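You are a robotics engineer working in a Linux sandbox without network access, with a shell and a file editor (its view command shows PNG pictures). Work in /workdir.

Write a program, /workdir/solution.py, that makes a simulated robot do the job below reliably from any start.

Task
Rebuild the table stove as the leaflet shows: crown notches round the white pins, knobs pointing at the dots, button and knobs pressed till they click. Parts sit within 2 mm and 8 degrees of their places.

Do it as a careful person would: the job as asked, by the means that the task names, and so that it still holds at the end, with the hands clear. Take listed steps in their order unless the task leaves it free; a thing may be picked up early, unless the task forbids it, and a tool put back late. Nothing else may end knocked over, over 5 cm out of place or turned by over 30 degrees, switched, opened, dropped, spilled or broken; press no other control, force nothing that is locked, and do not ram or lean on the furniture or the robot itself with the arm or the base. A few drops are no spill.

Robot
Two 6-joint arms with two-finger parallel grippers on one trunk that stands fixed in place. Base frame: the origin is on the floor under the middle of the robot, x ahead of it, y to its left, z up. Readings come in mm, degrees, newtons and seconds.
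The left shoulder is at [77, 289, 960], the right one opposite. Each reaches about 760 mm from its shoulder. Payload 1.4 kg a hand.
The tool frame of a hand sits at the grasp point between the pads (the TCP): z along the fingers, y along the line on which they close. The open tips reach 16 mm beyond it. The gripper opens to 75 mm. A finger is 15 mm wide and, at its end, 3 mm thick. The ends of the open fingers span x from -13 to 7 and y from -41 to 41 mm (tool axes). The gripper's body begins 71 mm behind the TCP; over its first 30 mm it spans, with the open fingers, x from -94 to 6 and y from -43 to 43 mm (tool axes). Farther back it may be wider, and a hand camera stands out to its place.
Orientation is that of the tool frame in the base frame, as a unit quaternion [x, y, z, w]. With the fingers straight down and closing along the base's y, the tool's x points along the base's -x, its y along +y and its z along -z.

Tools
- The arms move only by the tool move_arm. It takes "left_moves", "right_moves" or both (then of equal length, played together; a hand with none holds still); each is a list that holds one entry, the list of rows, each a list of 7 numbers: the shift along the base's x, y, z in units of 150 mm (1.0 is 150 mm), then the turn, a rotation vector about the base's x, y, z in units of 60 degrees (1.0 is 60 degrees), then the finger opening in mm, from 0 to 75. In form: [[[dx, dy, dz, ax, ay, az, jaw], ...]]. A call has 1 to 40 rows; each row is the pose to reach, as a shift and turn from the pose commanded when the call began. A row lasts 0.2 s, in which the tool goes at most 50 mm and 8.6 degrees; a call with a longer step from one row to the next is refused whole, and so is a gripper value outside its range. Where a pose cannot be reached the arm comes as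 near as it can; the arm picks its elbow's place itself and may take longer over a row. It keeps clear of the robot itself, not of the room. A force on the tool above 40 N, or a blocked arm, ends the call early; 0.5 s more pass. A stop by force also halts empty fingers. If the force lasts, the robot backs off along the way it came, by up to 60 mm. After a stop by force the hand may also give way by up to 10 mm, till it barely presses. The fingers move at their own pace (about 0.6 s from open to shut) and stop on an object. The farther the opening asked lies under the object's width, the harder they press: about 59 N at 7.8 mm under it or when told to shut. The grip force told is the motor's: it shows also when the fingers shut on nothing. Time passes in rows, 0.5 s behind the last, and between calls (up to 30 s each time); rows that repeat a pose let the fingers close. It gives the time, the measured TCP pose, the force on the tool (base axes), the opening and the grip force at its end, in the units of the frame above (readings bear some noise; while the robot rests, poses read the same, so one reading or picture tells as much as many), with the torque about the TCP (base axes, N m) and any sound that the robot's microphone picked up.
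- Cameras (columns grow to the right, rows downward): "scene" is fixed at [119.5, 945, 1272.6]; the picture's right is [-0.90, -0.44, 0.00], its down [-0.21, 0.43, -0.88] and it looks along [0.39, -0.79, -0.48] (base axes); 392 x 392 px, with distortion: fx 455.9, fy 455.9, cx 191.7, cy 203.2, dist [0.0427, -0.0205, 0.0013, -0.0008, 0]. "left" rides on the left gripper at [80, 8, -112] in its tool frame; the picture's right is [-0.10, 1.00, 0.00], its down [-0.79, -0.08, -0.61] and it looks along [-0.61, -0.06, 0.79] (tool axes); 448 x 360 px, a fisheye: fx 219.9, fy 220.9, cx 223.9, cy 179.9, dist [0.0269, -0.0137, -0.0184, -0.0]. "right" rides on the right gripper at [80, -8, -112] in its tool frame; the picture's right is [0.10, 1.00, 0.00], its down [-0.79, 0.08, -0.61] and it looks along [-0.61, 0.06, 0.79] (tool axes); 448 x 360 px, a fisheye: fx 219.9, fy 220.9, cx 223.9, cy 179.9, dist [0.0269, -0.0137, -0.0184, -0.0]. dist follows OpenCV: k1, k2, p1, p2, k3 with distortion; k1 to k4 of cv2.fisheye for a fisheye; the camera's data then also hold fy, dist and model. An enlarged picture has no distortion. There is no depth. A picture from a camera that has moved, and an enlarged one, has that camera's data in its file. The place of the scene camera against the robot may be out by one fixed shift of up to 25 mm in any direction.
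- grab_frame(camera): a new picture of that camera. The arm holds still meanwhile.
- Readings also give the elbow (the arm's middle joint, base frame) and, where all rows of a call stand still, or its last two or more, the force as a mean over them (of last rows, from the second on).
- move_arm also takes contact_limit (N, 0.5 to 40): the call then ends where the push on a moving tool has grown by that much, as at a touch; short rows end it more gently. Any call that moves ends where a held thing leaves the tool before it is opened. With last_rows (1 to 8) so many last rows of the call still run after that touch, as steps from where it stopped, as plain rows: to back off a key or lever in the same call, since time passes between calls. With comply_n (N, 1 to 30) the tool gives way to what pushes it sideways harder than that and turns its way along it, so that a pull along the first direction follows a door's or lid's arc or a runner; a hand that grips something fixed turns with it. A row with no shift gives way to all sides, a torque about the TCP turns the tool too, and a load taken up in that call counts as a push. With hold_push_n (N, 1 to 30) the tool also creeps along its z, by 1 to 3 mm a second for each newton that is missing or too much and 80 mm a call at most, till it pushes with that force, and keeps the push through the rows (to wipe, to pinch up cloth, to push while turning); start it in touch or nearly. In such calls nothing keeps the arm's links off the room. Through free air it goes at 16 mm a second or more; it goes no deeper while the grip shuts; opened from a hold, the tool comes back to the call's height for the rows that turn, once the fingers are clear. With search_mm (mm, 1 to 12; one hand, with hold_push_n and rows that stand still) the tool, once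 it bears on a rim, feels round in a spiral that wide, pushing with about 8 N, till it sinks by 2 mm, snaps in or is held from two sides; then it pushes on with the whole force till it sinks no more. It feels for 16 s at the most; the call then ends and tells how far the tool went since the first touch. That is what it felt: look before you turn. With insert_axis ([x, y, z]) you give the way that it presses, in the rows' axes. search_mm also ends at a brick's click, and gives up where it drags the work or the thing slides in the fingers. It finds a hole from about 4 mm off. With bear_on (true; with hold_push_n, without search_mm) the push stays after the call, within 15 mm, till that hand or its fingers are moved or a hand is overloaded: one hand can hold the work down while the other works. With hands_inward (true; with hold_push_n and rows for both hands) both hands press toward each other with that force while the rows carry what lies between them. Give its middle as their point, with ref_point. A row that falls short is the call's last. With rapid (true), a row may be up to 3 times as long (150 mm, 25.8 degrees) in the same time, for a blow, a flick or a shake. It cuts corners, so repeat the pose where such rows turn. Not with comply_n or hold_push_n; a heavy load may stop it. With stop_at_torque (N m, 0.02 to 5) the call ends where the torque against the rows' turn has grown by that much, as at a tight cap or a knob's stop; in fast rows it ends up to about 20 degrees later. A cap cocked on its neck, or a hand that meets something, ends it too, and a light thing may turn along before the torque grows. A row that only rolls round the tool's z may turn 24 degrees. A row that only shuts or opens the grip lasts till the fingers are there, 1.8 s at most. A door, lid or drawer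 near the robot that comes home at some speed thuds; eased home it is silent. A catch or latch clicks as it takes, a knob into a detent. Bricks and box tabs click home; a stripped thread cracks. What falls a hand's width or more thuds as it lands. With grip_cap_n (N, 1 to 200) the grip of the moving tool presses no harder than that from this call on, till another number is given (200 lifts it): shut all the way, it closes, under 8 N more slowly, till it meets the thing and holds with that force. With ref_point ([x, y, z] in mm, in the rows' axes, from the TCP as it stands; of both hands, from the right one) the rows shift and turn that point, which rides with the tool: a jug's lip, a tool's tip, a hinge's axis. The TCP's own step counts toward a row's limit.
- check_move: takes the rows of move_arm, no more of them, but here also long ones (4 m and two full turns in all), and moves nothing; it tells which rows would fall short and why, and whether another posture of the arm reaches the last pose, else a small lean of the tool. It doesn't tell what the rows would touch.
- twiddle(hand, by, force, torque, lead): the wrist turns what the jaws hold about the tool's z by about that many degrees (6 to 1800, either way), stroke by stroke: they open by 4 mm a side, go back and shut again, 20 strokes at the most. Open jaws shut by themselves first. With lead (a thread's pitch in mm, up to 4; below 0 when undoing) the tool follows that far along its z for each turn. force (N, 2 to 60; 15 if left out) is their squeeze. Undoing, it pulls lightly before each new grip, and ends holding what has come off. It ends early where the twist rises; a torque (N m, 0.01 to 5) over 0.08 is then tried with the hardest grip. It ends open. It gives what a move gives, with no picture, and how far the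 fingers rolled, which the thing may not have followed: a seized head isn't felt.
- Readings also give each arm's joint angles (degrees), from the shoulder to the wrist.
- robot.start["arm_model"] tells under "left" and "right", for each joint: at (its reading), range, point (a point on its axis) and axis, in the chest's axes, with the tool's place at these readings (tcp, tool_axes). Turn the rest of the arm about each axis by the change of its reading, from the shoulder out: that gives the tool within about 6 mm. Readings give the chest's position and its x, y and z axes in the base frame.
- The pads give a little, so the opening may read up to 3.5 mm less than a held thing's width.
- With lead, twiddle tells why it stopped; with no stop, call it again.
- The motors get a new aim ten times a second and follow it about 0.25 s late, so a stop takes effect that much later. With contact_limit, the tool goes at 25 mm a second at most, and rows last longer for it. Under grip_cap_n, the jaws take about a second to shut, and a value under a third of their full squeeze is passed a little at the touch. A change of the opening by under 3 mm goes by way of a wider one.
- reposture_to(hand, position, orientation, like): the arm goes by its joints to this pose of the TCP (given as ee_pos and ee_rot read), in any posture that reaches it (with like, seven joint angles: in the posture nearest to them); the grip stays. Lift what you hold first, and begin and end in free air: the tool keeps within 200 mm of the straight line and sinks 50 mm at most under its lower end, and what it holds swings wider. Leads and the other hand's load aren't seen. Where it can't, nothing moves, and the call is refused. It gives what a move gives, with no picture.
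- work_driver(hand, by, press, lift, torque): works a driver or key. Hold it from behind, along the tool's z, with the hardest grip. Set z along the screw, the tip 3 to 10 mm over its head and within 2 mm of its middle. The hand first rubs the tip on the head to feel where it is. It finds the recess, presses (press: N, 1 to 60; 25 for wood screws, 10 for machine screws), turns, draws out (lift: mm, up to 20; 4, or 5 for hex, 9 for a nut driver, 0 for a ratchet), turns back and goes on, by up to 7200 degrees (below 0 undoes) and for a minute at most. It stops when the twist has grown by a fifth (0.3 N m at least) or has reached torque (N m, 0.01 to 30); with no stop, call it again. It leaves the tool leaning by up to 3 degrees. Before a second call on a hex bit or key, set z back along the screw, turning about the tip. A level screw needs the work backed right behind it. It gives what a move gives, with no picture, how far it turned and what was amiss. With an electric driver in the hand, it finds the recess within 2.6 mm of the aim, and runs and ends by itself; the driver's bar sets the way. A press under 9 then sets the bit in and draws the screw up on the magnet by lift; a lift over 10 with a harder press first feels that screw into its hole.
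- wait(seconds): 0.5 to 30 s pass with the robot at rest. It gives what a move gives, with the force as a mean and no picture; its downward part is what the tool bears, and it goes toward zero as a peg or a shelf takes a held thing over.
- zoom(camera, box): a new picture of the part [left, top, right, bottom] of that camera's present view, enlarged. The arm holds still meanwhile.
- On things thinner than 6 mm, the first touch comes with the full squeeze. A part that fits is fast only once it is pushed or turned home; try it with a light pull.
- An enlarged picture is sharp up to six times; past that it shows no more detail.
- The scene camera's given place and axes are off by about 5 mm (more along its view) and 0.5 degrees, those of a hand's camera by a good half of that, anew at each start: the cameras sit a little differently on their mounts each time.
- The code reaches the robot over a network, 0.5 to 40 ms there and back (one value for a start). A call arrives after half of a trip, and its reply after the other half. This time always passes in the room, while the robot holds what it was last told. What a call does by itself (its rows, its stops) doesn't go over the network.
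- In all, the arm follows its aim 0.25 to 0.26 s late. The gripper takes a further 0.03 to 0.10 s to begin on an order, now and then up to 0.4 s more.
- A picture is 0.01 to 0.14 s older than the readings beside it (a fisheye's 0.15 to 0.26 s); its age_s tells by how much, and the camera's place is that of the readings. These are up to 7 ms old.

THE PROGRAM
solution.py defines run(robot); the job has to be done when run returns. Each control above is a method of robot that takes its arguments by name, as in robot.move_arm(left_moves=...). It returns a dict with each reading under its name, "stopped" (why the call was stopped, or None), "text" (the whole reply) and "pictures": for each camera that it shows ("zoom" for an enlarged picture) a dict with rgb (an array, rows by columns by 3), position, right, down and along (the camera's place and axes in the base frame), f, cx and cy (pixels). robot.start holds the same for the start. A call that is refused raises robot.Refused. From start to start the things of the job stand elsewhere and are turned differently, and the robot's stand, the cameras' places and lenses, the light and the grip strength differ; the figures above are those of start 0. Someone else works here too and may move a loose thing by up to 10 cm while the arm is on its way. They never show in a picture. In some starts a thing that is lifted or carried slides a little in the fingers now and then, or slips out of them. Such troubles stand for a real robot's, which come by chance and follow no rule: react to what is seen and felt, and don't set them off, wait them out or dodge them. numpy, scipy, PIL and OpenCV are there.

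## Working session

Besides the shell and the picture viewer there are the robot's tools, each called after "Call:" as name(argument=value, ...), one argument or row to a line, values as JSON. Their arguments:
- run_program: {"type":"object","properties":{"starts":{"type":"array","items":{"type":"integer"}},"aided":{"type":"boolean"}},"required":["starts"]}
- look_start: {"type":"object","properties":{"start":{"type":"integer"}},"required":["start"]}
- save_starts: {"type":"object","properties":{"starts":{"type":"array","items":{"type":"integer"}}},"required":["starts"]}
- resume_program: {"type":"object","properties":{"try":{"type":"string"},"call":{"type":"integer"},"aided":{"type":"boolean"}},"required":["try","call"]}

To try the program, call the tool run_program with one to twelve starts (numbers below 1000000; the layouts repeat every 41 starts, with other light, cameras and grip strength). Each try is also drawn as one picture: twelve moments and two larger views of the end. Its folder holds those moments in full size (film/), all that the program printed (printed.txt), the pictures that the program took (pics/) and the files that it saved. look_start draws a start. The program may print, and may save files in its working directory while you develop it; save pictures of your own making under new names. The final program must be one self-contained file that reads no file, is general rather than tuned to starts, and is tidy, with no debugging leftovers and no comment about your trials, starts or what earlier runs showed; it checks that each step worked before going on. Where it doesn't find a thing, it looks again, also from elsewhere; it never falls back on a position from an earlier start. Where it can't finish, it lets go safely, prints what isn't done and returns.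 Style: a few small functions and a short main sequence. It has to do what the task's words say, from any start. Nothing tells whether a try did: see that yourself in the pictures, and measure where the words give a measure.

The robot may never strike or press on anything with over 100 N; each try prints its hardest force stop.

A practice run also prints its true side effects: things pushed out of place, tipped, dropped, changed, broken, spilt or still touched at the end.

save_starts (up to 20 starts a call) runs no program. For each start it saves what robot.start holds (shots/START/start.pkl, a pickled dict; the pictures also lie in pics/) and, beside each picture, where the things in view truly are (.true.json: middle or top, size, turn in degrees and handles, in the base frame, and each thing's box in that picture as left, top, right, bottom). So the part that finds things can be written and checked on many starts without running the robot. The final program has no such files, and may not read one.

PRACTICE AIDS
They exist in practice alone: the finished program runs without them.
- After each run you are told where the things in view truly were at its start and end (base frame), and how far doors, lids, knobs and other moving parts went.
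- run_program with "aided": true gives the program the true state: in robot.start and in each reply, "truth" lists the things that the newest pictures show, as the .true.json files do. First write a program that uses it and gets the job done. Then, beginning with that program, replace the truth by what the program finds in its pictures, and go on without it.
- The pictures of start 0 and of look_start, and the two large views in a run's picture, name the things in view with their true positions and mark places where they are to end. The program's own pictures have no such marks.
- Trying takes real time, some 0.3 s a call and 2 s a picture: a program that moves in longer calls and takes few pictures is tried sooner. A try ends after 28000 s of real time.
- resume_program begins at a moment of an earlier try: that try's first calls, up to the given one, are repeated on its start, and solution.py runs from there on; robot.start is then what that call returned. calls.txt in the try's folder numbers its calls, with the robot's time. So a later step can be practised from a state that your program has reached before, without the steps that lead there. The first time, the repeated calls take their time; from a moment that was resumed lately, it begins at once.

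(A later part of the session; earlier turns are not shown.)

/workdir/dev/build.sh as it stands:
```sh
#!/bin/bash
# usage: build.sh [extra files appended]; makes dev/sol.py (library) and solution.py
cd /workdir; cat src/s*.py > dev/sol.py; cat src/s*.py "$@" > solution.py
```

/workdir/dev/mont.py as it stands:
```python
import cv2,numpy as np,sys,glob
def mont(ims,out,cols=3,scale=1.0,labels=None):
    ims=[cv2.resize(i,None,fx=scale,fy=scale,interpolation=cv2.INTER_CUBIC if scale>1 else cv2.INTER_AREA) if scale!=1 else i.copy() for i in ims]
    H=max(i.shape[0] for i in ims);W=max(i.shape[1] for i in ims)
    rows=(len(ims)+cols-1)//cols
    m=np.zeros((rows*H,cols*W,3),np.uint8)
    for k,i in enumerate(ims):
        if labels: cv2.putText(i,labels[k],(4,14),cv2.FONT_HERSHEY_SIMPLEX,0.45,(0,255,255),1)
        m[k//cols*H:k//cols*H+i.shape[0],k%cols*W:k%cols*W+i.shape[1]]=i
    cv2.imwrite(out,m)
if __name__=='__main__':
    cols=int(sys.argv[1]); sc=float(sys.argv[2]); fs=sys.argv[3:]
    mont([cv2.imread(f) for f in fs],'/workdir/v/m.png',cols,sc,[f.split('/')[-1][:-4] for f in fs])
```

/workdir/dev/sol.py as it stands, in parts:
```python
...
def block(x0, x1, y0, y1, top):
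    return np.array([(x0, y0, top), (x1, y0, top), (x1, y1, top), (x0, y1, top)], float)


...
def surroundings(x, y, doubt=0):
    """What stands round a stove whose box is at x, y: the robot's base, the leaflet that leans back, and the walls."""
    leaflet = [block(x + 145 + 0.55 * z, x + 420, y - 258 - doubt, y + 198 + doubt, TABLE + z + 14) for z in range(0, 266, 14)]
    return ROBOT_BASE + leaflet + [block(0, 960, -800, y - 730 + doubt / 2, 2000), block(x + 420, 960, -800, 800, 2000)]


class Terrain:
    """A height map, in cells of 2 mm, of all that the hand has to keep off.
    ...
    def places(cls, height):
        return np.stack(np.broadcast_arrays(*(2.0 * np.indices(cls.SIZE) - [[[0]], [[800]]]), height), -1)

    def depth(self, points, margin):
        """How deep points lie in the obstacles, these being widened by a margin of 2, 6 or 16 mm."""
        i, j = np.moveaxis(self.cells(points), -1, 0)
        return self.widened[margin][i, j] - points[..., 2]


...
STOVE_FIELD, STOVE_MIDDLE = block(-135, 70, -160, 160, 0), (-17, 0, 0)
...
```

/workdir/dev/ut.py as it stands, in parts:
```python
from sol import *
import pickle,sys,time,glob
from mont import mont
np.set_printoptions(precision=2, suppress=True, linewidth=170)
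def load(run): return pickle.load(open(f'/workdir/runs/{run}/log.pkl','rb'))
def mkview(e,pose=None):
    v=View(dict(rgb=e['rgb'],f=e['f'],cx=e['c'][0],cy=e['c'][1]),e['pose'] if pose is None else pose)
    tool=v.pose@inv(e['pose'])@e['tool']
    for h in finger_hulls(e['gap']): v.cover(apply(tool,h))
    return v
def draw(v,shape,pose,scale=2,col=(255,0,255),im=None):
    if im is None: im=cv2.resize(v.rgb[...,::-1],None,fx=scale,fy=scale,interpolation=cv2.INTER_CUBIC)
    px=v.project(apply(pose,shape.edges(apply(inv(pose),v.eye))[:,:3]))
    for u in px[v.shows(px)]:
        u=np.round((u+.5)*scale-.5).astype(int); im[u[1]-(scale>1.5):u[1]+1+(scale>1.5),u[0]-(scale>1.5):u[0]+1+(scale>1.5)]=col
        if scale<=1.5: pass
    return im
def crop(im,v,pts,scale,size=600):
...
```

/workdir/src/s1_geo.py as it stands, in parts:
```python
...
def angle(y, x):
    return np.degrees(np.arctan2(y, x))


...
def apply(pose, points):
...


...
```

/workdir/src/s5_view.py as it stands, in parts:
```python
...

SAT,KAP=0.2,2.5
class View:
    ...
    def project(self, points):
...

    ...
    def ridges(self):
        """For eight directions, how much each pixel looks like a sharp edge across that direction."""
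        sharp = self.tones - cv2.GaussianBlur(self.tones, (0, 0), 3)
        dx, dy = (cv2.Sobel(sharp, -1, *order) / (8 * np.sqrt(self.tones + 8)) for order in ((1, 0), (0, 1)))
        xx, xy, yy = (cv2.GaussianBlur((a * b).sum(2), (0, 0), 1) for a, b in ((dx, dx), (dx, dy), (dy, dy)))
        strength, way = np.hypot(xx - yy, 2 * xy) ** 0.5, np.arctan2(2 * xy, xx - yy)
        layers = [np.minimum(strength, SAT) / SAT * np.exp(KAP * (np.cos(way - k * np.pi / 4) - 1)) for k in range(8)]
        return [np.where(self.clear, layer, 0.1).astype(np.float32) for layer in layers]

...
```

```bash
cd /workdir; sed -i 's/^SAT,KAP=0.2,2.5$//; s/np.minimum(strength, SAT) \/ SAT \* np.exp(KAP/np.minimum(strength \/ 0.1, 1) * np.exp(2.5/' src/s5_view.py; dev/build.sh; cd dev; cat > t15.py <<'E'
from ut import *
RADII=(9,12,16,21,26,64)
def flatten(view,height):
    px=view.project(Terrain.places(height).reshape(-1,3)).reshape(Terrain.SIZE+(2,)).astype(np.float32)
    return cv2.remap(view.tones,px,None,cv2.INTER_LINEAR,borderMode=cv2.BORDER_REPLICATE),cv2.remap(view.clear,px,None,cv2.INTER_NEAREST)>0
def roundness(view,free):
    tones,shown=flatten(view,758)
    d=[cv2.Sobel(tones,-1,*o)/(8*np.sqrt(tones+8)) for o in ((0,1),(1,0))]
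    f=((d[0]+1j*d[1])**2).sum(2)*(shown&free); f=f/(abs(f)+SAT**2)
    out=[]
    for r in RADII:
        n=int(r*.6)+3; z=2*(np.arange(-n,n+1)[:,None]+1j*np.arange(-n,n+1))
        k=np.exp(-.5*((abs(z)-r)/min(1+.08*r,3.5))**2)*np.exp(2j*np.angle(z)); k/=abs(k).sum()
        out.append(cv2.filter2D(f.real,-1,k.real)+cv2.filter2D(f.imag,-1,k.imag))
    return np.array(out),tones,shown
SAT=.25
ims=[]
for run in sys.argv[1:]:
    L=load(run); S=[e for e in L if e['kind']=='cal'][0]['stove']; T=[e for e in L if e['kind']=='truth'][0]['truth']
    ter=Terrain(surroundings(*apply(S,STOVE_MIDDLE)[:2])+[apply(S,block(-148,115,-181,181,0))])
    T=[t for t in T if not any(w in t['name'] for w in('board','table','leaflet'))]; best={}; false=[]
    for e in L:
        if e['kind']=='look' and e['tag'] and e['tag'][0]=='tile':
            v=mkview(e); P=Terrain.places(758); free=P[...,0]>S[0,3]-260
            for part in (0,.07,.14,.25,.4,.6): free&=ter.depth(P+part*(v.eye-P),6)<0
            R,tones,shown=roundness(v,free); M=R.max(0); im=cv2.convertScaleAbs(255*(tones[...,::-1]/255)**.6)*(shown*(.5+.5*free))[...,None]; im=im.astype(np.uint8)
            while M.max()>.2:
                i,j=np.unravel_index(M.argmax(),M.shape); r=RADII[R[:,i,j].argmax()]; s=M[i,j]; cv2.circle(M,(int(j),int(i)),int(r/2+6),0,-1)
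                d=[norm(P[i,j,:2]-t['centre'][:2]) for t in T]; k=np.argmin(d)
                if d[k]<25: best.setdefault((T[k]['name'],k),[]).append((round(float(s),2),r,int(d[k])))
                else: false.append((round(float(s),2),r))
                cv2.circle(im,(int(j),int(i)),r//2+2,(255,0,255) if d[k]<25 else (0,0,255),1)
            ii,jj=np.nonzero(shown); ims.append(im[ii.min():ii.min()+230,jj.min():jj.min()+260])
    print(run,len(best),len(T)); [print('  ',k,b) for k,b in best.items()]; print('  false',sorted(false)[::-1])
mont(ims[:24],'/workdir/v/m.png',6,1)
E
python3 t15.py 012_start27 012_start26 012_start1 012_start14
```

```text
012_start27 11 11
   ('stove pan support', np.int64(7)) [(0.73, 64, 14), (0.27, 64, 14), (0.71, 64, 10), (0.36, 64, 8)]
   ('stove pan support', np.int64(3)) [(0.4, 64, 13), (0.68, 64, 12), (0.7, 64, 11), (0.26, 26, 14)]
   ('small stove cap', np.int64(6)) [(0.73, 21, 13), (0.41, 9, 24), (0.73, 21, 3), (0.75, 21, 6), (0.24, 16, 8), (0.75, 21, 4)]
   ('small flame ring', np.int64(5)) [(0.33, 9, 20), (0.2, 26, 11), (0.72, 12, 11), (0.39, 9, 20), (0.77, 12, 11), (0.38, 9, 24), (0.83, 16, 5), (0.83, 16, 5)]
   ('large flame ring', np.int64(1)) [(0.9, 16, 4), (0.89, 21, 2), (0.77, 9, 11), (0.2, 64, 23), (0.85, 16, 9), (0.79, 21, 3)]
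   ('large stove cap', np.int64(2)) [(0.77, 26, 4), (0.8, 26, 3), (0.87, 26, 1), (0.27, 16, 15), (0.87, 26, 7), (0.91, 26, 11), (0.92, 26, 3)]
   ('stove knob', np.int64(9)) [(0.73, 12, 13), (0.41, 16, 10), (0.8, 16, 3), (0.57, 16, 2), (0.66, 12, 22), (0.33, 9, 13), (0.53, 9, 11), (0.48, 12, 9), (0.72, 21, 3)]
   ('spark button', np.int64(10)) [(0.69, 9, 10), (0.49, 12, 11), (0.73, 12, 7), (0.31, 9, 20), (0.9, 12, 2), (0.74, 9, 10), (0.88, 12, 4)]
   ('large burner crown', np.int64(0)) [(0.57, 9, 15), (0.3, 9, 8), (0.57, 9, 11), (0.33, 26, 9), (0.88, 9, 1), (0.26, 26, 20), (0.9, 9, 1), (0.39, 9, 20), (0.88, 9, 1), (0.33, 26, 19), (0.21, 9, 24)]
   ('small burner crown', np.int64(4)) [(0.46, 12, 24), (0.45, 21, 20), (0.72, 26, 10), (0.77, 26, 1), (0.83, 12, 3), (0.7, 21, 9), (0.74, 26, 7), (0.78, 26, 2)]
   ('stove knob', np.int64(8)) [(0.38, 12, 14), (0.29, 9, 18), (0.3, 12, 11), (0.22, 12, 15), (0.46, 12, 13), (0.21, 64, 19), (0.35, 16, 5)]
  false [(0.74, 16), (0.74, 16), (0.72, 16), (0.72, 16), (0.71, 16), (0.7, 16), (0.69, 9), (0.69, 9), (0.68, 9), (0.66, 16), (0.63, 12), (0.63, 9), (0.61, 12), (0.61, 12), (0.61, 9), (0.6, 9), (0.58, 9), (0.57, 9), (0.56, 16), (0.56, 16), (0.56, 16), (0.56, 9), (0.56, 9), (0.56, 9), (0.55, 16), (0.55, 9), (0.55, 9), (0.55, 9), (0.55, 9), (0.54, 9), (0.53, 12), (0.53, 9), (0.53, 9), (0.53, 9), (0.52, 12), (0.52, 12), (0.51, 12), (0.51, 12), (0.51, 9), (0.5, 9), (0.5, 9), (0.49, 16), (0.49, 12), (0.49, 9), (0.48, 16), (0.48, 12), (0.48, 9), (0.48, 9), (0.48, 9), (0.47, 16), (0.47, 12), (0.47, 12), (0.47, 9), (0.47, 9), (0.47, 9), (0.47, 9), (0.47, 9), (0.46, 26), (0.46, 21), (0.46, 16), (0.46, 12), (0.46, 9), (0.46, 9), (0.46, 9), (0.46, 9), (0.46, 9), (0.45, 12), (0.45, 12), (0.45, 9), (0.45, 9), (0.45, 9), (0.45, 9), (0.44, 21), (0.44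, 16), (0.44, 9), (0.44, 9), (0.44, 9), (0.44, 9), (0.44, 9), (0.44, 9), (0.44, 9), (0.44, 9), (0.43, 16), (0.43, 12), (0.43, 12), (0.43, 9), (0.43, 9), (0.43, 9), (0.43, 9), (0.43, 9), (0.43, 9), (0.43, 9), (0.43, 9), (0.43, 9), (0.42, 12), (0.42, 12), (0.42, 9), (0.42, 9), (0.42, 9), (0.42, 9), (0.42, 9), (0.42, 9), (0.42, 9), (0.41, 12), (0.41, 12), (0.41, 12), (0.41, 9), (0.41, 9), (0.41, 9), (0.41, 9), (0.41, 9), (0.41, 9), (0.41, 9), (0.41, 9), (0.41, 9), (0.4, 16), (0.4, 16), (0.4, 16), (0.4, 12), (0.4, 9), (0.4, 9), (0.4, 9), (0.4, 9), (0.4, 9), (0.4, 9), (0.4, 9), (0.4, 9), (0.4, 9), (0.4, 9), (0.4, 9), (0.4, 9), (0.39, 26), (0.39, 12), (0.39, 12), (0.39, 12), (0.39, 12), (0.39, 12), (0.39, 12), (0.39, 12), (0.39, 9), (0.39, 9), (0.39, 9), (0.39, 9), (0.39, 9), (0.39, 9), (0.38, 26), (0.38, 21), (0.38, 12), (0.38, 12), (0.38, 12), (0.38, 12), (0.38, 9), (0.38, 9), (0.38, 9), (0.38, 9), (0.38, 9), (0.38, 9), (0.38, 9), (0.38, 9), (0.38, 9), (0.38, 9), (0.38, 9), (0.37, 26), (0.37, 26), (0.37, 26), (0.37, 21), (0.37, 21), (0.37, 16), (0.37, 12), (0.37, 12), (0.37, 12), (0.37, 9), (0.37, 9), (0.37, 9), (0.37, 9), (0.37, 9), (0.37, 9), (0.37, 9), (0.37, 9), (0.37, 9), (0.37, 9), (0.37, 9), (0.37, 9), (0.37, 9), (0.36, 64), (0.36, 21), (0.36, 16), (0.36, 16), (0.36, 16), (0.36, 12), (0.36, 12), (0.36, 12), (0.36, 12), (0.36, 12), (0.36, 9), (0.36, 9), (0.36, 9), (0.36, 9), (0.36, 9), (0.36, 9), (0.36, 9), (0.36, 9), (0.36, 9), (0.36, 9), (0.36, 9), (0.36, 9), (0.36, 9), (0.36, 9), (0.36, 9), (0.36, 9), (0.36, 9), (0.36, 9), (0.36, 9), (0.35, 21), (0.35, 16), (0.35, 9), (0.35, 9), (0.35, 9), (0.35, 9), (0.35, 9), (0.35, 9), (0.35, 9), (0.35, 9), (0.35, 9), (0.35, 9), (0.35, 9), (0.35, 9), (0.35, 9), (0.35, 9), (0.34, 21), (0.34, 21), (0.34, 21), (0.34, 21), (0.34, 16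), (0.34, 16), (0.34, 16), (0.34, 12), (0.34, 12), (0.34, 12), (0.34, 12), (0.34, 12), (0.34, 12), (0.34, 12), (0.34, 12), (0.34, 9), (0.34, 9), (0.34, 9), (0.34, 9), (0.34, 9), (0.34, 9), (0.34, 9), (0.34, 9), (0.34, 9), (0.34, 9), (0.34, 9), (0.34, 9), (0.33, 64), (0.33, 16), (0.33, 12), (0.33, 12), (0.33, 12), (0.33, 12), (0.33, 9), (0.33, 9), (0.33, 9), (0.33, 9), (0.33, 9), (0.33, 9), (0.33, 9), (0.33, 9), (0.33, 9), (0.33, 9), (0.33, 9), (0.33, 9), (0.33, 9), (0.33, 9), (0.33, 9), (0.33, 9), (0.33, 9), (0.33, 9), (0.33, 9), (0.33, 9), (0.33, 9), (0.33, 9), (0.33, 9), (0.32, 26), (0.32, 21), (0.32, 21), (0.32, 21), (0.32, 21), (0.32, 21), (0.32, 21), (0.32, 21), (0.32, 16), (0.32, 12), (0.32, 12), (0.32, 12), (0.32, 12), (0.32, 12), (0.32, 12), (0.32, 12), (0.32, 9), (0.32, 9), (0.32, 9), (0.32, 9), (0.32, 9), (0.32, 9), (0.32, 9), (0.32, 9), (0.32, 9), (0.32, 9), (0.32, 9), (0.32, 9), (0.32, 9), (0.32, 9), (0.32, 9), (0.32, 9), (0.32, 9), (0.32, 9), (0.32, 9), (0.32, 9), (0.32, 9), (0.32, 9), (0.32, 9), (0.32, 9), (0.31, 26), (0.31, 26), (0.31, 21), (0.31, 16), (0.31, 12), (0.31, 12), (0.31, 12), (0.31, 12), (0.31, 12), (0.31, 9), (0.31, 9), (0.31, 9), (0.31, 9), (0.31, 9), (0.31, 9), (0.31, 9), (0.31, 9), (0.31, 9), (0.31, 9), (0.31, 9), (0.31, 9), (0.31, 9), (0.31, 9), (0.31, 9), (0.31, 9), (0.31, 9), (0.31, 9), (0.31, 9), (0.31, 9), (0.3, 64), (0.3, 64), (0.3, 64), (0.3, 64), (0.3, 64), (0.3, 21), (0.3, 16), (0.3, 16), (0.3, 16), (0.3, 16), (0.3, 16), (0.3, 16), (0.3, 12), (0.3, 12), (0.3, 12), (0.3, 12), (0.3, 12), (0.3, 12), (0.3, 9), (0.3, 9), (0.3, 9), (0.3, 9), (0.3, 9), (0.3, 9), (0.3, 9), (0.3, 9), (0.3, 9), (0.3, 9), (0.3, 9), (0.3, 9), (0.3, 9), (0.3, 9), (0.3, 9), (0.3, 9), (0.3, 9), (0.3, 9), (0.3, 9), (0.3, 9), (0.3, 9), (0.29, 64), (0.29, 64), (0.29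, 64), (0.29, 26), (0.29, 26), (0.29, 26), (0.29, 21), (0.29, 21), (0.29, 21), (0.29, 21), (0.29, 16), (0.29, 16), (0.29, 16), (0.29, 12), (0.29, 12), (0.29, 12), (0.29, 12), (0.29, 12), (0.29, 12), (0.29, 9), (0.29, 9), (0.29, 9), (0.29, 9), (0.29, 9), (0.29, 9), (0.29, 9), (0.29, 9), (0.29, 9), (0.29, 9), (0.29, 9), (0.29, 9), (0.29, 9), (0.29, 9), (0.29, 9), (0.29, 9), (0.29, 9), (0.29, 9), (0.29, 9), (0.29, 9), (0.29, 9), (0.29, 9), (0.29, 9), (0.28, 64), (0.28, 64), (0.28, 21), (0.28, 21), (0.28, 16), (0.28, 16), (0.28, 16), (0.28, 16), (0.28, 16), (0.28, 12), (0.28, 12), (0.28, 12), (0.28, 12), (0.28, 12), (0.28, 12), (0.28, 9), (0.28, 9), (0.28, 9), (0.28, 9), (0.28, 9), (0.28, 9), (0.28, 9), (0.28, 9), (0.28, 9), (0.28, 9), (0.28, 9), (0.28, 9), (0.28, 9), (0.28, 9), (0.28, 9), (0.28, 9), (0.28, 9), (0.28, 9), (0.28, 9), (0.28, 9), (0.28, 9), (0.28, 9), (0.28, 9), (0.28, 9), (0.28, 9), (0.28, 9), (0.28, 9), (0.28, 9), (0.28, 9), (0.28, 9), (0.27, 64), (0.27, 64), (0.27, 26), (0.27, 26), (0.27, 26), (0.27, 26), (0.27, 26), (0.27, 21), (0.27, 21), (0.27, 21), (0.27, 16), (0.27, 16), (0.27, 16), (0.27, 16), (0.27, 16), (0.27, 12), (0.27, 12), (0.27, 12), (0.27, 12), (0.27, 12), (0.27, 9), (0.27, 9), (0.27, 9), (0.27, 9), (0.27, 9), (0.27, 9), (0.27, 9), (0.27, 9), (0.27, 9), (0.27, 9), (0.27, 9), (0.27, 9), (0.27, 9), (0.27, 9), (0.27, 9), (0.27, 9), (0.27, 9), (0.27, 9), (0.27, 9), (0.27, 9), (0.27, 9), (0.27, 9), (0.27, 9), (0.27, 9), (0.27, 9), (0.27, 9), (0.26, 64), (0.26, 64), (0.26, 64), (0.26, 26), (0.26, 21), (0.26, 16), (0.26, 16), (0.26, 16), (0.26, 16), (0.26, 16), (0.26, 16), (0.26, 16), (0.26, 12), (0.26, 12), (0.26, 12), (0.26, 12), (0.26, 12), (0.26, 12), (0.26, 12), (0.26, 12), (0.26, 9), (0.26, 9), (0.26, 9), (0.26, 9), (0.26, 9), (0.26, 9), (0.26,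 9), (0.26, 9), (0.26, 9), (0.26, 9), (0.26, 9), (0.26, 9), (0.26, 9), (0.26, 9), (0.26, 9), (0.26, 9), (0.26, 9), (0.26, 9), (0.26, 9), (0.26, 9), (0.26, 9), (0.26, 9), (0.26, 9), (0.26, 9), (0.26, 9), (0.26, 9), (0.26, 9), (0.26, 9), (0.26, 9), (0.26, 9), (0.26, 9), (0.26, 9), (0.26, 9), (0.26, 9), (0.26, 9), (0.26, 9), (0.26, 9), (0.25, 26), (0.25, 26), (0.25, 21), (0.25, 21), (0.25, 21), (0.25, 16), (0.25, 16), (0.25, 12), (0.25, 12), (0.25, 12), (0.25, 12), (0.25, 12), (0.25, 12), (0.25, 12), (0.25, 9), (0.25, 9), (0.25, 9), (0.25, 9), (0.25, 9), (0.25, 9), (0.25, 9), (0.25, 9), (0.25, 9), (0.25, 9), (0.25, 9), (0.25, 9), (0.25, 9), (0.25, 9), (0.25, 9), (0.25, 9), (0.25, 9), (0.25, 9), (0.25, 9), (0.25, 9), (0.25, 9), (0.25, 9), (0.25, 9), (0.25, 9), (0.25, 9), (0.25, 9), (0.25, 9), (0.25, 9), (0.25, 9), (0.24, 64), (0.24, 64), (0.24, 64), (0.24, 64), (0.24, 64), (0.24, 26), (0.24, 26), (0.24, 26), (0.24, 26), (0.24, 26), (0.24, 26), (0.24, 16), (0.24, 16), (0.24, 16), (0.24, 16), (0.24, 16), (0.24, 16), (0.24, 16), (0.24, 12), (0.24, 12), (0.24, 12), (0.24, 12), (0.24, 12), (0.24, 12), (0.24, 12), (0.24, 12), (0.24, 12), (0.24, 12), (0.24, 12), (0.24, 12), (0.24, 12), (0.24, 12), (0.24, 12), (0.24, 12), (0.24, 12), (0.24, 12), (0.24, 12), (0.24, 9), (0.24, 9), (0.24, 9), (0.24, 9), (0.24, 9), (0.24, 9), (0.24, 9), (0.24, 9), (0.24, 9), (0.24, 9), (0.24, 9), (0.24, 9), (0.24, 9), (0.24, 9), (0.24, 9), (0.24, 9), (0.24, 9), (0.24, 9), (0.24, 9), (0.24, 9), (0.24, 9), (0.24, 9), (0.24, 9), (0.23, 26), (0.23, 26), (0.23, 21), (0.23, 16), (0.23, 16), (0.23, 16), (0.23, 16), (0.23, 16), (0.23, 12), (0.23, 12), (0.23, 12), (0.23, 12), (0.23, 12), (0.23, 12), (0.23, 12), (0.23, 12), (0.23, 9), (0.23, 9), (0.23, 9), (0.23, 9), (0.23, 9), (0.23, 9), (0.23, 9), (0.23, 9), (0.23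, 9), (0.23, 9), (0.23, 9), (0.23, 9), (0.23, 9), (0.23, 9), (0.23, 9), (0.23, 9), (0.23, 9), (0.23, 9), (0.23, 9), (0.23, 9), (0.23, 9), (0.23, 9), (0.23, 9), (0.23, 9), (0.23, 9), (0.23, 9), (0.23, 9), (0.23, 9), (0.23, 9), (0.23, 9), (0.23, 9), (0.23, 9), (0.23, 9), (0.23, 9), (0.22, 64), (0.22, 64), (0.22, 64), (0.22, 64), (0.22, 64), (0.22, 26), (0.22, 26), (0.22, 16), (0.22, 16), (0.22, 16), (0.22, 16), (0.22, 16), (0.22, 16), (0.22, 16), (0.22, 16), (0.22, 12), (0.22, 12), (0.22, 12), (0.22, 12), (0.22, 12), (0.22, 12), (0.22, 12), (0.22, 12), (0.22, 12), (0.22, 12), (0.22, 12), (0.22, 12), (0.22, 12), (0.22, 12), (0.22, 9), (0.22, 9), (0.22, 9), (0.22, 9), (0.22, 9), (0.22, 9), (0.22, 9), (0.22, 9), (0.22, 9), (0.22, 9), (0.22, 9), (0.22, 9), (0.22, 9), (0.22, 9), (0.22, 9), (0.22, 9), (0.22, 9), (0.22, 9), (0.22, 9), (0.22, 9), (0.22, 9), (0.22, 9), (0.22, 9), (0.22, 9), (0.22, 9), (0.22, 9), (0.22, 9), (0.22, 9), (0.22, 9), (0.22, 9), (0.22, 9), (0.22, 9), (0.22, 9), (0.22, 9), (0.22, 9), (0.22, 9), (0.21, 64), (0.21, 64), (0.21, 64), (0.21, 64), (0.21, 64), (0.21, 64), (0.21, 26), (0.21, 26), (0.21, 26), (0.21, 26), (0.21, 21), (0.21, 16), (0.21, 16), (0.21, 16), (0.21, 16), (0.21, 16), (0.21, 16), (0.21, 16), (0.21, 12), (0.21, 12), (0.21, 12), (0.21, 12), (0.21, 12), (0.21, 12), (0.21, 12), (0.21, 12), (0.21, 12), (0.21, 12), (0.21, 12), (0.21, 12), (0.21, 12), (0.21, 9), (0.21, 9), (0.21, 9), (0.21, 9), (0.21, 9), (0.21, 9), (0.21, 9), (0.21, 9), (0.21, 9), (0.21, 9), (0.21, 9), (0.21, 9), (0.21, 9), (0.21, 9), (0.21, 9), (0.21, 9), (0.21, 9), (0.21, 9), (0.21, 9), (0.21, 9), (0.21, 9), (0.21, 9), (0.21, 9), (0.21, 9), (0.21, 9), (0.21, 9), (0.21, 9), (0.21, 9), (0.21, 9), (0.2, 64), (0.2, 64), (0.2, 64), (0.2, 64), (0.2, 64), (0.2, 26), (0.2, 16), (0.2, 16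), (0.2, 16), (0.2, 16), (0.2, 12), (0.2, 12), (0.2, 12), (0.2, 12), (0.2, 12), (0.2, 12), (0.2, 12), (0.2, 12), (0.2, 12), (0.2, 12), (0.2, 12), (0.2, 12), (0.2, 12), (0.2, 12), (0.2, 9), (0.2, 9), (0.2, 9), (0.2, 9), (0.2, 9), (0.2, 9), (0.2, 9), (0.2, 9), (0.2, 9), (0.2, 9), (0.2, 9), (0.2, 9), (0.2, 9), (0.2, 9), (0.2, 9), (0.2, 9), (0.2, 9), (0.2, 9), (0.2, 9), (0.2, 9), (0.2, 9), (0.2, 9), (0.2, 9), (0.2, 9), (0.2, 9), (0.2, 9)]
012_start26 11 11
   ('stove pan support', np.int64(3)) [(0.74, 64, 4), (0.79, 64, 4), (0.61, 64, 8), (0.31, 64, 6), (0.42, 64, 4)]
   ('stove pan support', np.int64(7)) [(0.71, 64, 5), (0.45, 64, 11), (0.23, 64, 5), (0.41, 64, 8), (0.61, 64, 2)]
   ('stove knob', np.int64(8)) [(0.52, 9, 3), (0.82, 21, 10), (0.81, 16, 7), (0.55, 16, 3), (0.79, 21, 10)]
   ('small flame ring', np.int64(5)) [(0.27, 9, 18), (0.21, 9, 9), (0.88, 16, 7), (0.89, 16, 5), (0.22, 12, 9), (0.83, 16, 9), (0.32, 9, 21)]
   ('large stove cap', np.int64(2)) [(0.6, 9, 12), (0.4, 26, 23), (0.24, 9, 16), (0.76, 9, 8), (0.39, 9, 13), (0.76, 26, 5)]
   ('large flame ring', np.int64(1)) [(0.86, 21, 10), (0.89, 12, 12), (0.89, 21, 18), (0.58, 9, 19)]
   ('stove knob', np.int64(9)) [(0.63, 16, 15), (0.24, 9, 21), (0.45, 9, 6), (0.4, 12, 16), (0.27, 16, 20)]
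   ('spark button', np.int64(10)) [(0.48, 12, 7), (0.74, 9, 11), (0.31, 26, 14), (0.63, 9, 10), (0.87, 12, 19), (0.35, 12, 24), (0.29, 12, 24)]
   ('small stove cap', np.int64(6)) [(0.39, 16, 23), (0.78, 26, 9), (0.2, 64, 15), (0.77, 26, 23), (0.83, 26, 11)]
   ('large burner crown', np.int64(0)) [(0.35, 26, 15), (0.94, 9, 10), (0.34, 26, 13), (0.52, 26, 6)]
   ('small burner crown', np.int64(4)) [(0.38, 21, 23), (0.66, 26, 16), (0.59, 26, 15), (0.79, 26, 10)]
  false [(0.81, 16), (0.78, 16), (0.77, 26), (0.71, 12), (0.67, 16), (0.65, 9), (0.64, 9), (0.63, 9), (0.63, 9), (0.63, 9), (0.62, 9), (0.6, 9), (0.59, 9), (0.57, 9), (0.57, 9), (0.56, 9), (0.54, 9), (0.54, 9), (0.53, 21), (0.53, 12), (0.51, 9), (0.51, 9), (0.5, 16), (0.5, 16), (0.5, 9), (0.5, 9), (0.5, 9), (0.49, 21), (0.49, 12), (0.49, 9), (0.49, 9), (0.48, 12), (0.48, 9), (0.48, 9), (0.47, 21), (0.47, 16), (0.47, 12), (0.47, 12), (0.47, 12), (0.47, 12), (0.46, 12), (0.46, 12), (0.46, 12), (0.45, 12), (0.45, 9), (0.44, 12), (0.44, 12), (0.44, 9), (0.43, 9), (0.43, 9), (0.42, 26), (0.42, 26), (0.42, 12), (0.42, 12), (0.42, 9), (0.42, 9), (0.42, 9), (0.42, 9), (0.41, 16), (0.41, 12), (0.41, 9), (0.41, 9), (0.41, 9), (0.4, 26), (0.4, 26), (0.4, 26), (0.4, 21), (0.4, 16), (0.4, 12), (0.4, 12), (0.4, 12), (0.4, 12), (0.4, 9), (0.4, 9), (0.4, 9), (0.4, 9), (0.39, 64), (0.39, 21), (0.39, 16), (0.39, 9), (0.39, 9), (0.39, 9), (0.39, 9), (0.39, 9), (0.38, 26), (0.38, 26), (0.38, 12), (0.38, 12), (0.38, 12), (0.38, 12), (0.38, 12), (0.38, 12), (0.38, 12), (0.38, 9), (0.38, 9), (0.38, 9), (0.38, 9), (0.38, 9), (0.37, 26), (0.37, 12), (0.37, 9), (0.37, 9), (0.37, 9), (0.37, 9), (0.37, 9), (0.36, 26), (0.36, 16), (0.36, 12), (0.36, 12), (0.36, 12), (0.36, 12), (0.36, 12), (0.36, 9), (0.36, 9), (0.36, 9), (0.36, 9), (0.36, 9),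 (0.36, 9), (0.36, 9), (0.36, 9), (0.36, 9), (0.35, 64), (0.35, 26), (0.35, 26), (0.35, 26), (0.35, 21), (0.35, 16), (0.35, 12), (0.35, 12), (0.35, 9), (0.35, 9), (0.35, 9), (0.35, 9), (0.35, 9), (0.35, 9), (0.35, 9), (0.35, 9), (0.35, 9), (0.34, 26), (0.34, 26), (0.34, 21), (0.34, 21), (0.34, 16), (0.34, 16), (0.34, 16), (0.34, 12), (0.34, 12), (0.34, 12), (0.34, 9), (0.34, 9), (0.34, 9), (0.34, 9), (0.34, 9), (0.34, 9), (0.34, 9), (0.34, 9), (0.34, 9), (0.33, 26), (0.33, 21), (0.33, 21), (0.33, 16), (0.33, 16), (0.33, 12), (0.33, 12), (0.33, 12), (0.33, 9), (0.33, 9), (0.33, 9), (0.33, 9), (0.33, 9), (0.33, 9), (0.33, 9), (0.33, 9), (0.33, 9), (0.33, 9), (0.33, 9), (0.32, 64), (0.32, 26), (0.32, 26), (0.32, 16), (0.32, 12), (0.32, 12), (0.32, 12), (0.32, 12), (0.32, 12), (0.32, 9), (0.32, 9), (0.32, 9), (0.32, 9), (0.32, 9), (0.32, 9), (0.32, 9), (0.32, 9), (0.32, 9), (0.32, 9), (0.32, 9), (0.32, 9), (0.32, 9), (0.32, 9), (0.31, 26), (0.31, 16), (0.31, 12), (0.31, 12), (0.31, 12), (0.31, 12), (0.31, 12), (0.31, 9), (0.31, 9), (0.31, 9), (0.31, 9), (0.31, 9), (0.31, 9), (0.31, 9), (0.31, 9), (0.31, 9), (0.31, 9), (0.31, 9), (0.31, 9), (0.3, 64), (0.3, 64), (0.3, 26), (0.3, 21), (0.3, 16), (0.3, 16), (0.3, 16), (0.3, 16), (0.3, 16), (0.3, 12), (0.3, 12), (0.3, 12), (0.3, 12), (0.3, 12), (0.3, 12), (0.3, 9), (0.3, 9), (0.3, 9), (0.3, 9), (0.3, 9), (0.3, 9), (0.3, 9), (0.3, 9), (0.3, 9), (0.3, 9), (0.3, 9), (0.3, 9), (0.3, 9), (0.3, 9), (0.3, 9), (0.3, 9), (0.3, 9), (0.3, 9), (0.29, 64), (0.29, 26), (0.29, 16), (0.29, 16), (0.29, 12), (0.29, 12), (0.29, 12), (0.29, 12), (0.29, 12), (0.29, 12), (0.29, 9), (0.29, 9), (0.29, 9), (0.29, 9), (0.29, 9), (0.29, 9), (0.29, 9), (0.29, 9), (0.29, 9), (0.29, 9), (0.29, 9), (0.29, 9), (0.29, 9), (0.29, 9), (0.28, 26), (0.28, 21), (0.28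, 16), (0.28, 16), (0.28, 16), (0.28, 16), (0.28, 16), (0.28, 12), (0.28, 12), (0.28, 12), (0.28, 12), (0.28, 12), (0.28, 9), (0.28, 9), (0.28, 9), (0.28, 9), (0.28, 9), (0.28, 9), (0.28, 9), (0.28, 9), (0.28, 9), (0.28, 9), (0.28, 9), (0.28, 9), (0.28, 9), (0.28, 9), (0.28, 9), (0.28, 9), (0.28, 9), (0.28, 9), (0.27, 64), (0.27, 64), (0.27, 64), (0.27, 64), (0.27, 64), (0.27, 26), (0.27, 26), (0.27, 21), (0.27, 16), (0.27, 16), (0.27, 16), (0.27, 16), (0.27, 12), (0.27, 12), (0.27, 12), (0.27, 9), (0.27, 9), (0.27, 9), (0.27, 9), (0.27, 9), (0.27, 9), (0.27, 9), (0.27, 9), (0.27, 9), (0.27, 9), (0.27, 9), (0.27, 9), (0.27, 9), (0.27, 9), (0.27, 9), (0.27, 9), (0.27, 9), (0.27, 9), (0.27, 9), (0.27, 9), (0.27, 9), (0.27, 9), (0.27, 9), (0.27, 9), (0.27, 9), (0.27, 9), (0.27, 9), (0.27, 9), (0.27, 9), (0.27, 9), (0.26, 64), (0.26, 26), (0.26, 26), (0.26, 26), (0.26, 26), (0.26, 21), (0.26, 16), (0.26, 16), (0.26, 16), (0.26, 12), (0.26, 12), (0.26, 12), (0.26, 12), (0.26, 12), (0.26, 12), (0.26, 12), (0.26, 9), (0.26, 9), (0.26, 9), (0.26, 9), (0.26, 9), (0.26, 9), (0.26, 9), (0.26, 9), (0.26, 9), (0.26, 9), (0.26, 9), (0.26, 9), (0.26, 9), (0.26, 9), (0.26, 9), (0.26, 9), (0.26, 9), (0.26, 9), (0.26, 9), (0.26, 9), (0.26, 9), (0.26, 9), (0.25, 64), (0.25, 64), (0.25, 26), (0.25, 21), (0.25, 21), (0.25, 16), (0.25, 16), (0.25, 16), (0.25, 12), (0.25, 12), (0.25, 12), (0.25, 12), (0.25, 12), (0.25, 12), (0.25, 12), (0.25, 9), (0.25, 9), (0.25, 9), (0.25, 9), (0.25, 9), (0.25, 9), (0.25, 9), (0.25, 9), (0.25, 9), (0.25, 9), (0.24, 64), (0.24, 64), (0.24, 64), (0.24, 64), (0.24, 64), (0.24, 64), (0.24, 26), (0.24, 26), (0.24, 26), (0.24, 21), (0.24, 16), (0.24, 16), (0.24, 16), (0.24, 16), (0.24, 12), (0.24, 12), (0.24, 12), (0.24, 9), (0.24, 9), (0.24, 9), (0.24, 9), (0.24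, 9), (0.24, 9), (0.24, 9), (0.24, 9), (0.24, 9), (0.24, 9), (0.24, 9), (0.24, 9), (0.24, 9), (0.23, 64), (0.23, 64), (0.23, 16), (0.23, 16), (0.23, 16), (0.23, 12), (0.23, 12), (0.23, 12), (0.23, 12), (0.23, 12), (0.23, 12), (0.23, 12), (0.23, 12), (0.23, 9), (0.23, 9), (0.23, 9), (0.23, 9), (0.23, 9), (0.23, 9), (0.23, 9), (0.23, 9), (0.23, 9), (0.23, 9), (0.23, 9), (0.23, 9), (0.23, 9), (0.23, 9), (0.23, 9), (0.23, 9), (0.23, 9), (0.23, 9), (0.23, 9), (0.23, 9), (0.22, 64), (0.22, 26), (0.22, 26), (0.22, 21), (0.22, 21), (0.22, 16), (0.22, 12), (0.22, 12), (0.22, 12), (0.22, 12), (0.22, 12), (0.22, 12), (0.22, 12), (0.22, 12), (0.22, 12), (0.22, 9), (0.22, 9), (0.22, 9), (0.22, 9), (0.22, 9), (0.22, 9), (0.22, 9), (0.22, 9), (0.22, 9), (0.22, 9), (0.22, 9), (0.22, 9), (0.22, 9), (0.22, 9), (0.22, 9), (0.22, 9), (0.22, 9), (0.22, 9), (0.22, 9), (0.22, 9), (0.22, 9), (0.21, 64), (0.21, 64), (0.21, 64), (0.21, 26), (0.21, 21), (0.21, 21), (0.21, 21), (0.21, 16), (0.21, 16), (0.21, 16), (0.21, 16), (0.21, 16), (0.21, 16), (0.21, 16), (0.21, 12), (0.21, 12), (0.21, 12), (0.21, 12), (0.21, 12), (0.21, 12), (0.21, 12), (0.21, 12), (0.21, 12), (0.21, 12), (0.21, 12), (0.21, 12), (0.21, 12), (0.21, 9), (0.21, 9), (0.21, 9), (0.21, 9), (0.21, 9), (0.21, 9), (0.21, 9), (0.21, 9), (0.21, 9), (0.21, 9), (0.21, 9), (0.21, 9), (0.21, 9), (0.21, 9), (0.21, 9), (0.21, 9), (0.21, 9), (0.21, 9), (0.21, 9), (0.21, 9), (0.21, 9), (0.21, 9), (0.21, 9), (0.21, 9), (0.21, 9), (0.2, 64), (0.2, 64), (0.2, 26), (0.2, 21), (0.2, 16), (0.2, 16), (0.2, 16), (0.2, 16), (0.2, 12), (0.2, 12), (0.2, 12), (0.2, 12), (0.2, 12), (0.2, 12), (0.2, 9), (0.2, 9), (0.2, 9), (0.2, 9), (0.2, 9), (0.2, 9), (0.2, 9), (0.2, 9), (0.2, 9), (0.2, 9), (0.2, 9)]
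< truncated lines 27-39 >
..., 12), (0.23, 12), (0.23, 12), (0.23, 12), (0.23, 12), (0.23, 12), (0.23, 12), (0.23, 12), (0.23, 12), (0.23, 12), (0.23, 9), (0.23, 9), (0.23, 9), (0.23, 9), (0.23, 9), (0.23, 9), (0.23, 9), (0.23, 9), (0.23, 9), (0.23, 9), (0.23, 9), (0.23, 9), (0.23, 9), (0.23, 9), (0.23, 9), (0.23, 9), (0.23, 9), (0.23, 9), (0.23, 9), (0.23, 9), (0.23, 9), (0.23, 9), (0.23, 9), (0.23, 9), (0.22, 64), (0.22, 64), (0.22, 64), (0.22, 26), (0.22, 26), (0.22, 26), (0.22, 21), (0.22, 16), (0.22, 16), (0.22, 16), (0.22, 16), (0.22, 16), (0.22, 16), (0.22, 16), (0.22, 12), (0.22, 12), (0.22, 12), (0.22, 12), (0.22, 12), (0.22, 12), (0.22, 9), (0.22, 9), (0.22, 9), (0.22, 9), (0.22, 9), (0.22, 9), (0.22, 9), (0.22, 9), (0.22, 9), (0.22, 9), (0.22, 9), (0.22, 9), (0.22, 9), (0.22, 9), (0.22, 9), (0.22, 9), (0.22, 9), (0.22, 9), (0.22, 9), (0.22, 9), (0.22, 9), (0.22, 9), (0.22, 9), (0.22, 9), (0.22, 9), (0.22, 9), (0.22, 9), (0.22, 9), (0.22, 9), (0.22, 9), (0.22, 9), (0.22, 9), (0.22, 9), (0.22, 9), (0.21, 64), (0.21, 64), (0.21, 64), (0.21, 26), (0.21, 26), (0.21, 26), (0.21, 26), (0.21, 26), (0.21, 26), (0.21, 26), (0.21, 26), (0.21, 21), (0.21, 21), (0.21, 21), (0.21, 21), (0.21, 21), (0.21, 16), (0.21, 16), (0.21, 16), (0.21, 16), (0.21, 12), (0.21, 12), (0.21, 12), (0.21, 12), (0.21, 12), (0.21, 12), (0.21, 12), (0.21, 12), (0.21, 12), (0.21, 12), (0.21, 12), (0.21, 9), (0.21, 9), (0.21, 9), (0.21, 9), (0.21, 9), (0.21, 9), (0.21, 9), (0.21, 9), (0.21, 9), (0.21, 9), (0.21, 9), (0.21, 9), (0.21, 9), (0.21, 9), (0.21, 9), (0.21, 9), (0.21, 9), (0.21, 9), (0.21, 9), (0.21, 9), (0.21, 9), (0.21, 9), (0.21, 9), (0.21, 9), (0.21, 9), (0.21, 9), (0.21, 9), (0.21, 9), (0.21, 9), (0.21, 9), (0.21, 9), (0.21, 9), (0.21, 9), (0.21, 9), (0.21, 9), (0.21, 9), (0.21, 9),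 (0.21, 9), (0.21, 9), (0.21, 9), (0.21, 9), (0.21, 9), (0.21, 9), (0.21, 9), (0.21, 9), (0.21, 9), (0.21, 9), (0.21, 9), (0.21, 9), (0.21, 9), (0.2, 64), (0.2, 64), (0.2, 26), (0.2, 26), (0.2, 21), (0.2, 21), (0.2, 16), (0.2, 16), (0.2, 12), (0.2, 12), (0.2, 12), (0.2, 12), (0.2, 12), (0.2, 12), (0.2, 12), (0.2, 12), (0.2, 12), (0.2, 12), (0.2, 9), (0.2, 9), (0.2, 9), (0.2, 9), (0.2, 9), (0.2, 9), (0.2, 9), (0.2, 9), (0.2, 9), (0.2, 9), (0.2, 9), (0.2, 9), (0.2, 9), (0.2, 9), (0.2, 9), (0.2, 9), (0.2, 9), (0.2, 9)]
012_start14 11 11
   ('stove pan support', np.int64(7)) [(0.74, 64, 6), (0.68, 64, 2)]
   ('stove pan support', np.int64(3)) [(0.42, 64, 10), (0.73, 64, 8), (0.44, 26, 21), (0.29, 64, 17), (0.69, 64, 6)]
   ('small flame ring', np.int64(5)) [(0.95, 16, 7), (0.95, 16, 6), (0.77, 9, 10), (0.31, 16, 19), (0.9, 16, 6)]
   ('stove knob', np.int64(8)) [(0.69, 12, 16), (0.63, 12, 10), (0.21, 9, 22), (0.79, 16, 6), (0.46, 16, 8), (0.87, 16, 6)]
   ('stove knob', np.int64(9)) [(0.29, 12, 24), (0.8, 21, 5), (0.8, 21, 7), (0.81, 21, 5), (0.73, 21, 3)]
   ('large stove cap', np.int64(2)) [(0.55, 26, 7), (0.68, 26, 11), (0.67, 26, 5), (0.76, 26, 5)]
   ('large burner crown', np.int64(0)) [(0.91, 9, 11), (0.42, 26, 9), (0.28, 16, 14)]
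   ('small burner crown', np.int64(4)) [(0.63, 12, 11), (0.59, 12, 9), (0.57, 21, 2)]
   ('spark button', np.int64(10)) [(0.42, 12, 11), (0.79, 12, 9), (0.2, 64, 21), (0.74, 9, 1)]
   ('small stove cap', np.int64(6)) [(0.37, 9, 19), (0.24, 26, 5), (0.71, 21, 7), (0.23, 9, 13), (0.71, 21, 3)]
   ('large flame ring', np.int64(1)) [(0.91, 26, 8), (0.93, 26, 4), (0.96, 12, 4), (0.95, 21, 8)]
  false [(0.71, 21), (0.71, 9), (0.7, 16), (0.69, 21), (0.68, 16), (0.66, 16), (0.63, 16), (0.6, 9), (0.57, 21), (0.55, 9), (0.55, 9), (0.53, 9), (0.52, 16), (0.51, 16), (0.5, 16), (0.5, 9), (0.5, 9), (0.48, 9), (0.48, 9), (0.47, 9), (0.47, 9), (0.46, 12), (0.46, 9), (0.46, 9), (0.45, 12), (0.45, 12), (0.45, 9), (0.45, 9), (0.44, 9), (0.44, 9), (0.44, 9), (0.43, 12), (0.43, 9), (0.43, 9), (0.42, 12), (0.42, 9), (0.42, 9), (0.41, 64), (0.41, 9), (0.41, 9), (0.41, 9), (0.4, 12), (0.4, 9), (0.4, 9), (0.4, 9), (0.4, 9), (0.4, 9), (0.39, 64), (0.39, 12), (0.39, 12), (0.39, 12), (0.39, 9), (0.38, 16), (0.38, 12), (0.38, 12), (0.38, 9), (0.38, 9), (0.38, 9), (0.38, 9), (0.38, 9), (0.37, 26), (0.37, 9), (0.37, 9), (0.37, 9), (0.37, 9), (0.37, 9), (0.37, 9), (0.37, 9), (0.37, 9), (0.37, 9), (0.37, 9), (0.36, 26), (0.36, 21), (0.36, 16), (0.36, 12), (0.36, 12), (0.36, 9), (0.36, 9), (0.36, 9), (0.36, 9), (0.36, 9), (0.36, 9), (0.36, 9), (0.36, 9), (0.35, 16), (0.35, 12), (0.35, 12), (0.35, 12), (0.35, 9), (0.35, 9), (0.35, 9), (0.35, 9), (0.35, 9), (0.35, 9), (0.35, 9), (0.35, 9), (0.35, 9), (0.35, 9), (0.35, 9), (0.35, 9), (0.34, 21), (0.34, 21), (0.34, 12), (0.34, 12), (0.34, 12), (0.34, 12), (0.34, 12), (0.34, 9), (0.34, 9), (0.34, 9), (0.34, 9), (0.34, 9), (0.34, 9), (0.34, 9), (0.34, 9), (0.34, 9), (0.34, 9), (0.34, 9), (0.34, 9), (0.33, 21), (0.33, 16), (0.33, 12), (0.33, 12), (0.33, 9), (0.33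, 9), (0.33, 9), (0.33, 9), (0.33, 9), (0.33, 9), (0.33, 9), (0.33, 9), (0.33, 9), (0.33, 9), (0.33, 9), (0.32, 26), (0.32, 26), (0.32, 21), (0.32, 16), (0.32, 16), (0.32, 12), (0.32, 12), (0.32, 12), (0.32, 12), (0.32, 12), (0.32, 12), (0.32, 9), (0.32, 9), (0.32, 9), (0.32, 9), (0.32, 9), (0.32, 9), (0.32, 9), (0.32, 9), (0.32, 9), (0.32, 9), (0.31, 64), (0.31, 64), (0.31, 16), (0.31, 16), (0.31, 12), (0.31, 12), (0.31, 12), (0.31, 12), (0.31, 12), (0.31, 12), (0.31, 12), (0.31, 12), (0.31, 9), (0.31, 9), (0.31, 9), (0.31, 9), (0.31, 9), (0.31, 9), (0.31, 9), (0.31, 9), (0.31, 9), (0.31, 9), (0.31, 9), (0.31, 9), (0.31, 9), (0.31, 9), (0.3, 16), (0.3, 16), (0.3, 16), (0.3, 16), (0.3, 12), (0.3, 12), (0.3, 12), (0.3, 12), (0.3, 9), (0.3, 9), (0.3, 9), (0.3, 9), (0.3, 9), (0.3, 9), (0.3, 9), (0.3, 9), (0.3, 9), (0.3, 9), (0.3, 9), (0.3, 9), (0.3, 9), (0.3, 9), (0.3, 9), (0.3, 9), (0.29, 64), (0.29, 26), (0.29, 26), (0.29, 21), (0.29, 16), (0.29, 16), (0.29, 12), (0.29, 12), (0.29, 12), (0.29, 12), (0.29, 12), (0.29, 9), (0.29, 9), (0.29, 9), (0.29, 9), (0.29, 9), (0.29, 9), (0.29, 9), (0.29, 9), (0.29, 9), (0.29, 9), (0.29, 9), (0.29, 9), (0.29, 9), (0.29, 9), (0.29, 9), (0.29, 9), (0.29, 9), (0.29, 9), (0.28, 64), (0.28, 21), (0.28, 21), (0.28, 16), (0.28, 16), (0.28, 12), (0.28, 12), (0.28, 12), (0.28, 12), (0.28, 12), (0.28, 12), (0.28, 9), (0.28, 9), (0.28, 9), (0.28, 9), (0.28, 9), (0.28, 9), (0.28, 9), (0.28, 9), (0.28, 9), (0.28, 9), (0.28, 9), (0.28, 9), (0.28, 9), (0.28, 9), (0.28, 9), (0.28, 9), (0.28, 9), (0.28, 9), (0.28, 9), (0.28, 9), (0.28, 9), (0.28, 9), (0.28, 9), (0.28, 9), (0.28, 9), (0.28, 9), (0.27, 64), (0.27, 26), (0.27, 21), (0.27, 16), (0.27, 16), (0.27, 16), (0.27, 16), (0.27, 16), (0.27, 12), (0.27, 12), (0.27, 12), (0.27, 12), (0.27, 9), (0.27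, 9), (0.27, 9), (0.27, 9), (0.27, 9), (0.27, 9), (0.27, 9), (0.27, 9), (0.27, 9), (0.27, 9), (0.27, 9), (0.27, 9), (0.27, 9), (0.27, 9), (0.27, 9), (0.27, 9), (0.27, 9), (0.27, 9), (0.27, 9), (0.27, 9), (0.27, 9), (0.27, 9), (0.27, 9), (0.26, 64), (0.26, 64), (0.26, 26), (0.26, 26), (0.26, 21), (0.26, 21), (0.26, 21), (0.26, 21), (0.26, 16), (0.26, 16), (0.26, 16), (0.26, 16), (0.26, 16), (0.26, 16), (0.26, 16), (0.26, 16), (0.26, 16), (0.26, 12), (0.26, 12), (0.26, 12), (0.26, 12), (0.26, 12), (0.26, 12), (0.26, 12), (0.26, 9), (0.26, 9), (0.26, 9), (0.26, 9), (0.26, 9), (0.26, 9), (0.26, 9), (0.26, 9), (0.26, 9), (0.26, 9), (0.26, 9), (0.26, 9), (0.26, 9), (0.26, 9), (0.26, 9), (0.26, 9), (0.26, 9), (0.26, 9), (0.26, 9), (0.26, 9), (0.26, 9), (0.26, 9), (0.25, 64), (0.25, 64), (0.25, 64), (0.25, 64), (0.25, 64), (0.25, 26), (0.25, 16), (0.25, 16), (0.25, 16), (0.25, 12), (0.25, 12), (0.25, 12), (0.25, 12), (0.25, 12), (0.25, 12), (0.25, 12), (0.25, 9), (0.25, 9), (0.25, 9), (0.25, 9), (0.25, 9), (0.25, 9), (0.25, 9), (0.25, 9), (0.25, 9), (0.25, 9), (0.25, 9), (0.25, 9), (0.25, 9), (0.25, 9), (0.25, 9), (0.25, 9), (0.25, 9), (0.25, 9), (0.25, 9), (0.25, 9), (0.25, 9), (0.25, 9), (0.25, 9), (0.25, 9), (0.24, 64), (0.24, 64), (0.24, 64), (0.24, 64), (0.24, 64), (0.24, 26), (0.24, 26), (0.24, 21), (0.24, 16), (0.24, 16), (0.24, 16), (0.24, 12), (0.24, 12), (0.24, 12), (0.24, 12), (0.24, 12), (0.24, 12), (0.24, 12), (0.24, 9), (0.24, 9), (0.24, 9), (0.24, 9), (0.24, 9), (0.24, 9), (0.24, 9), (0.24, 9), (0.24, 9), (0.24, 9), (0.24, 9), (0.24, 9), (0.24, 9), (0.24, 9), (0.24, 9), (0.24, 9), (0.24, 9), (0.24, 9), (0.24, 9), (0.24, 9), (0.24, 9), (0.23, 64), (0.23, 64), (0.23, 64), (0.23, 64), (0.23, 26), (0.23, 26), (0.23, 21), (0.23, 16), (0.23, 16), (0.23, 16), (0.23, 16),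 (0.23, 16), (0.23, 12), (0.23, 12), (0.23, 12), (0.23, 12), (0.23, 9), (0.23, 9), (0.23, 9), (0.23, 9), (0.23, 9), (0.23, 9), (0.23, 9), (0.23, 9), (0.23, 9), (0.23, 9), (0.23, 9), (0.23, 9), (0.23, 9), (0.23, 9), (0.23, 9), (0.23, 9), (0.23, 9), (0.22, 64), (0.22, 64), (0.22, 64), (0.22, 64), (0.22, 64), (0.22, 64), (0.22, 26), (0.22, 26), (0.22, 26), (0.22, 26), (0.22, 26), (0.22, 16), (0.22, 16), (0.22, 16), (0.22, 16), (0.22, 16), (0.22, 16), (0.22, 16), (0.22, 12), (0.22, 12), (0.22, 12), (0.22, 12), (0.22, 12), (0.22, 12), (0.22, 9), (0.22, 9), (0.22, 9), (0.22, 9), (0.22, 9), (0.22, 9), (0.22, 9), (0.22, 9), (0.22, 9), (0.22, 9), (0.22, 9), (0.22, 9), (0.22, 9), (0.22, 9), (0.22, 9), (0.22, 9), (0.22, 9), (0.22, 9), (0.22, 9), (0.22, 9), (0.22, 9), (0.22, 9), (0.22, 9), (0.22, 9), (0.22, 9), (0.22, 9), (0.22, 9), (0.22, 9), (0.21, 64), (0.21, 26), (0.21, 26), (0.21, 26), (0.21, 26), (0.21, 26), (0.21, 26), (0.21, 26), (0.21, 21), (0.21, 21), (0.21, 16), (0.21, 16), (0.21, 16), (0.21, 16), (0.21, 16), (0.21, 12), (0.21, 12), (0.21, 12), (0.21, 12), (0.21, 12), (0.21, 12), (0.21, 9), (0.21, 9), (0.21, 9), (0.21, 9), (0.21, 9), (0.21, 9), (0.21, 9), (0.21, 9), (0.21, 9), (0.21, 9), (0.21, 9), (0.21, 9), (0.21, 9), (0.21, 9), (0.21, 9), (0.21, 9), (0.21, 9), (0.21, 9), (0.21, 9), (0.21, 9), (0.21, 9), (0.21, 9), (0.21, 9), (0.21, 9), (0.21, 9), (0.21, 9), (0.21, 9), (0.21, 9), (0.2, 64), (0.2, 64), (0.2, 64), (0.2, 64), (0.2, 26), (0.2, 26), (0.2, 26), (0.2, 21), (0.2, 16), (0.2, 16), (0.2, 12), (0.2, 12), (0.2, 12), (0.2, 12), (0.2, 12), (0.2, 12), (0.2, 9), (0.2, 9), (0.2, 9), (0.2, 9), (0.2, 9), (0.2, 9), (0.2, 9), (0.2, 9), (0.2, 9), (0.2, 9), (0.2, 9), (0.2, 9), (0.2, 9)]
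```

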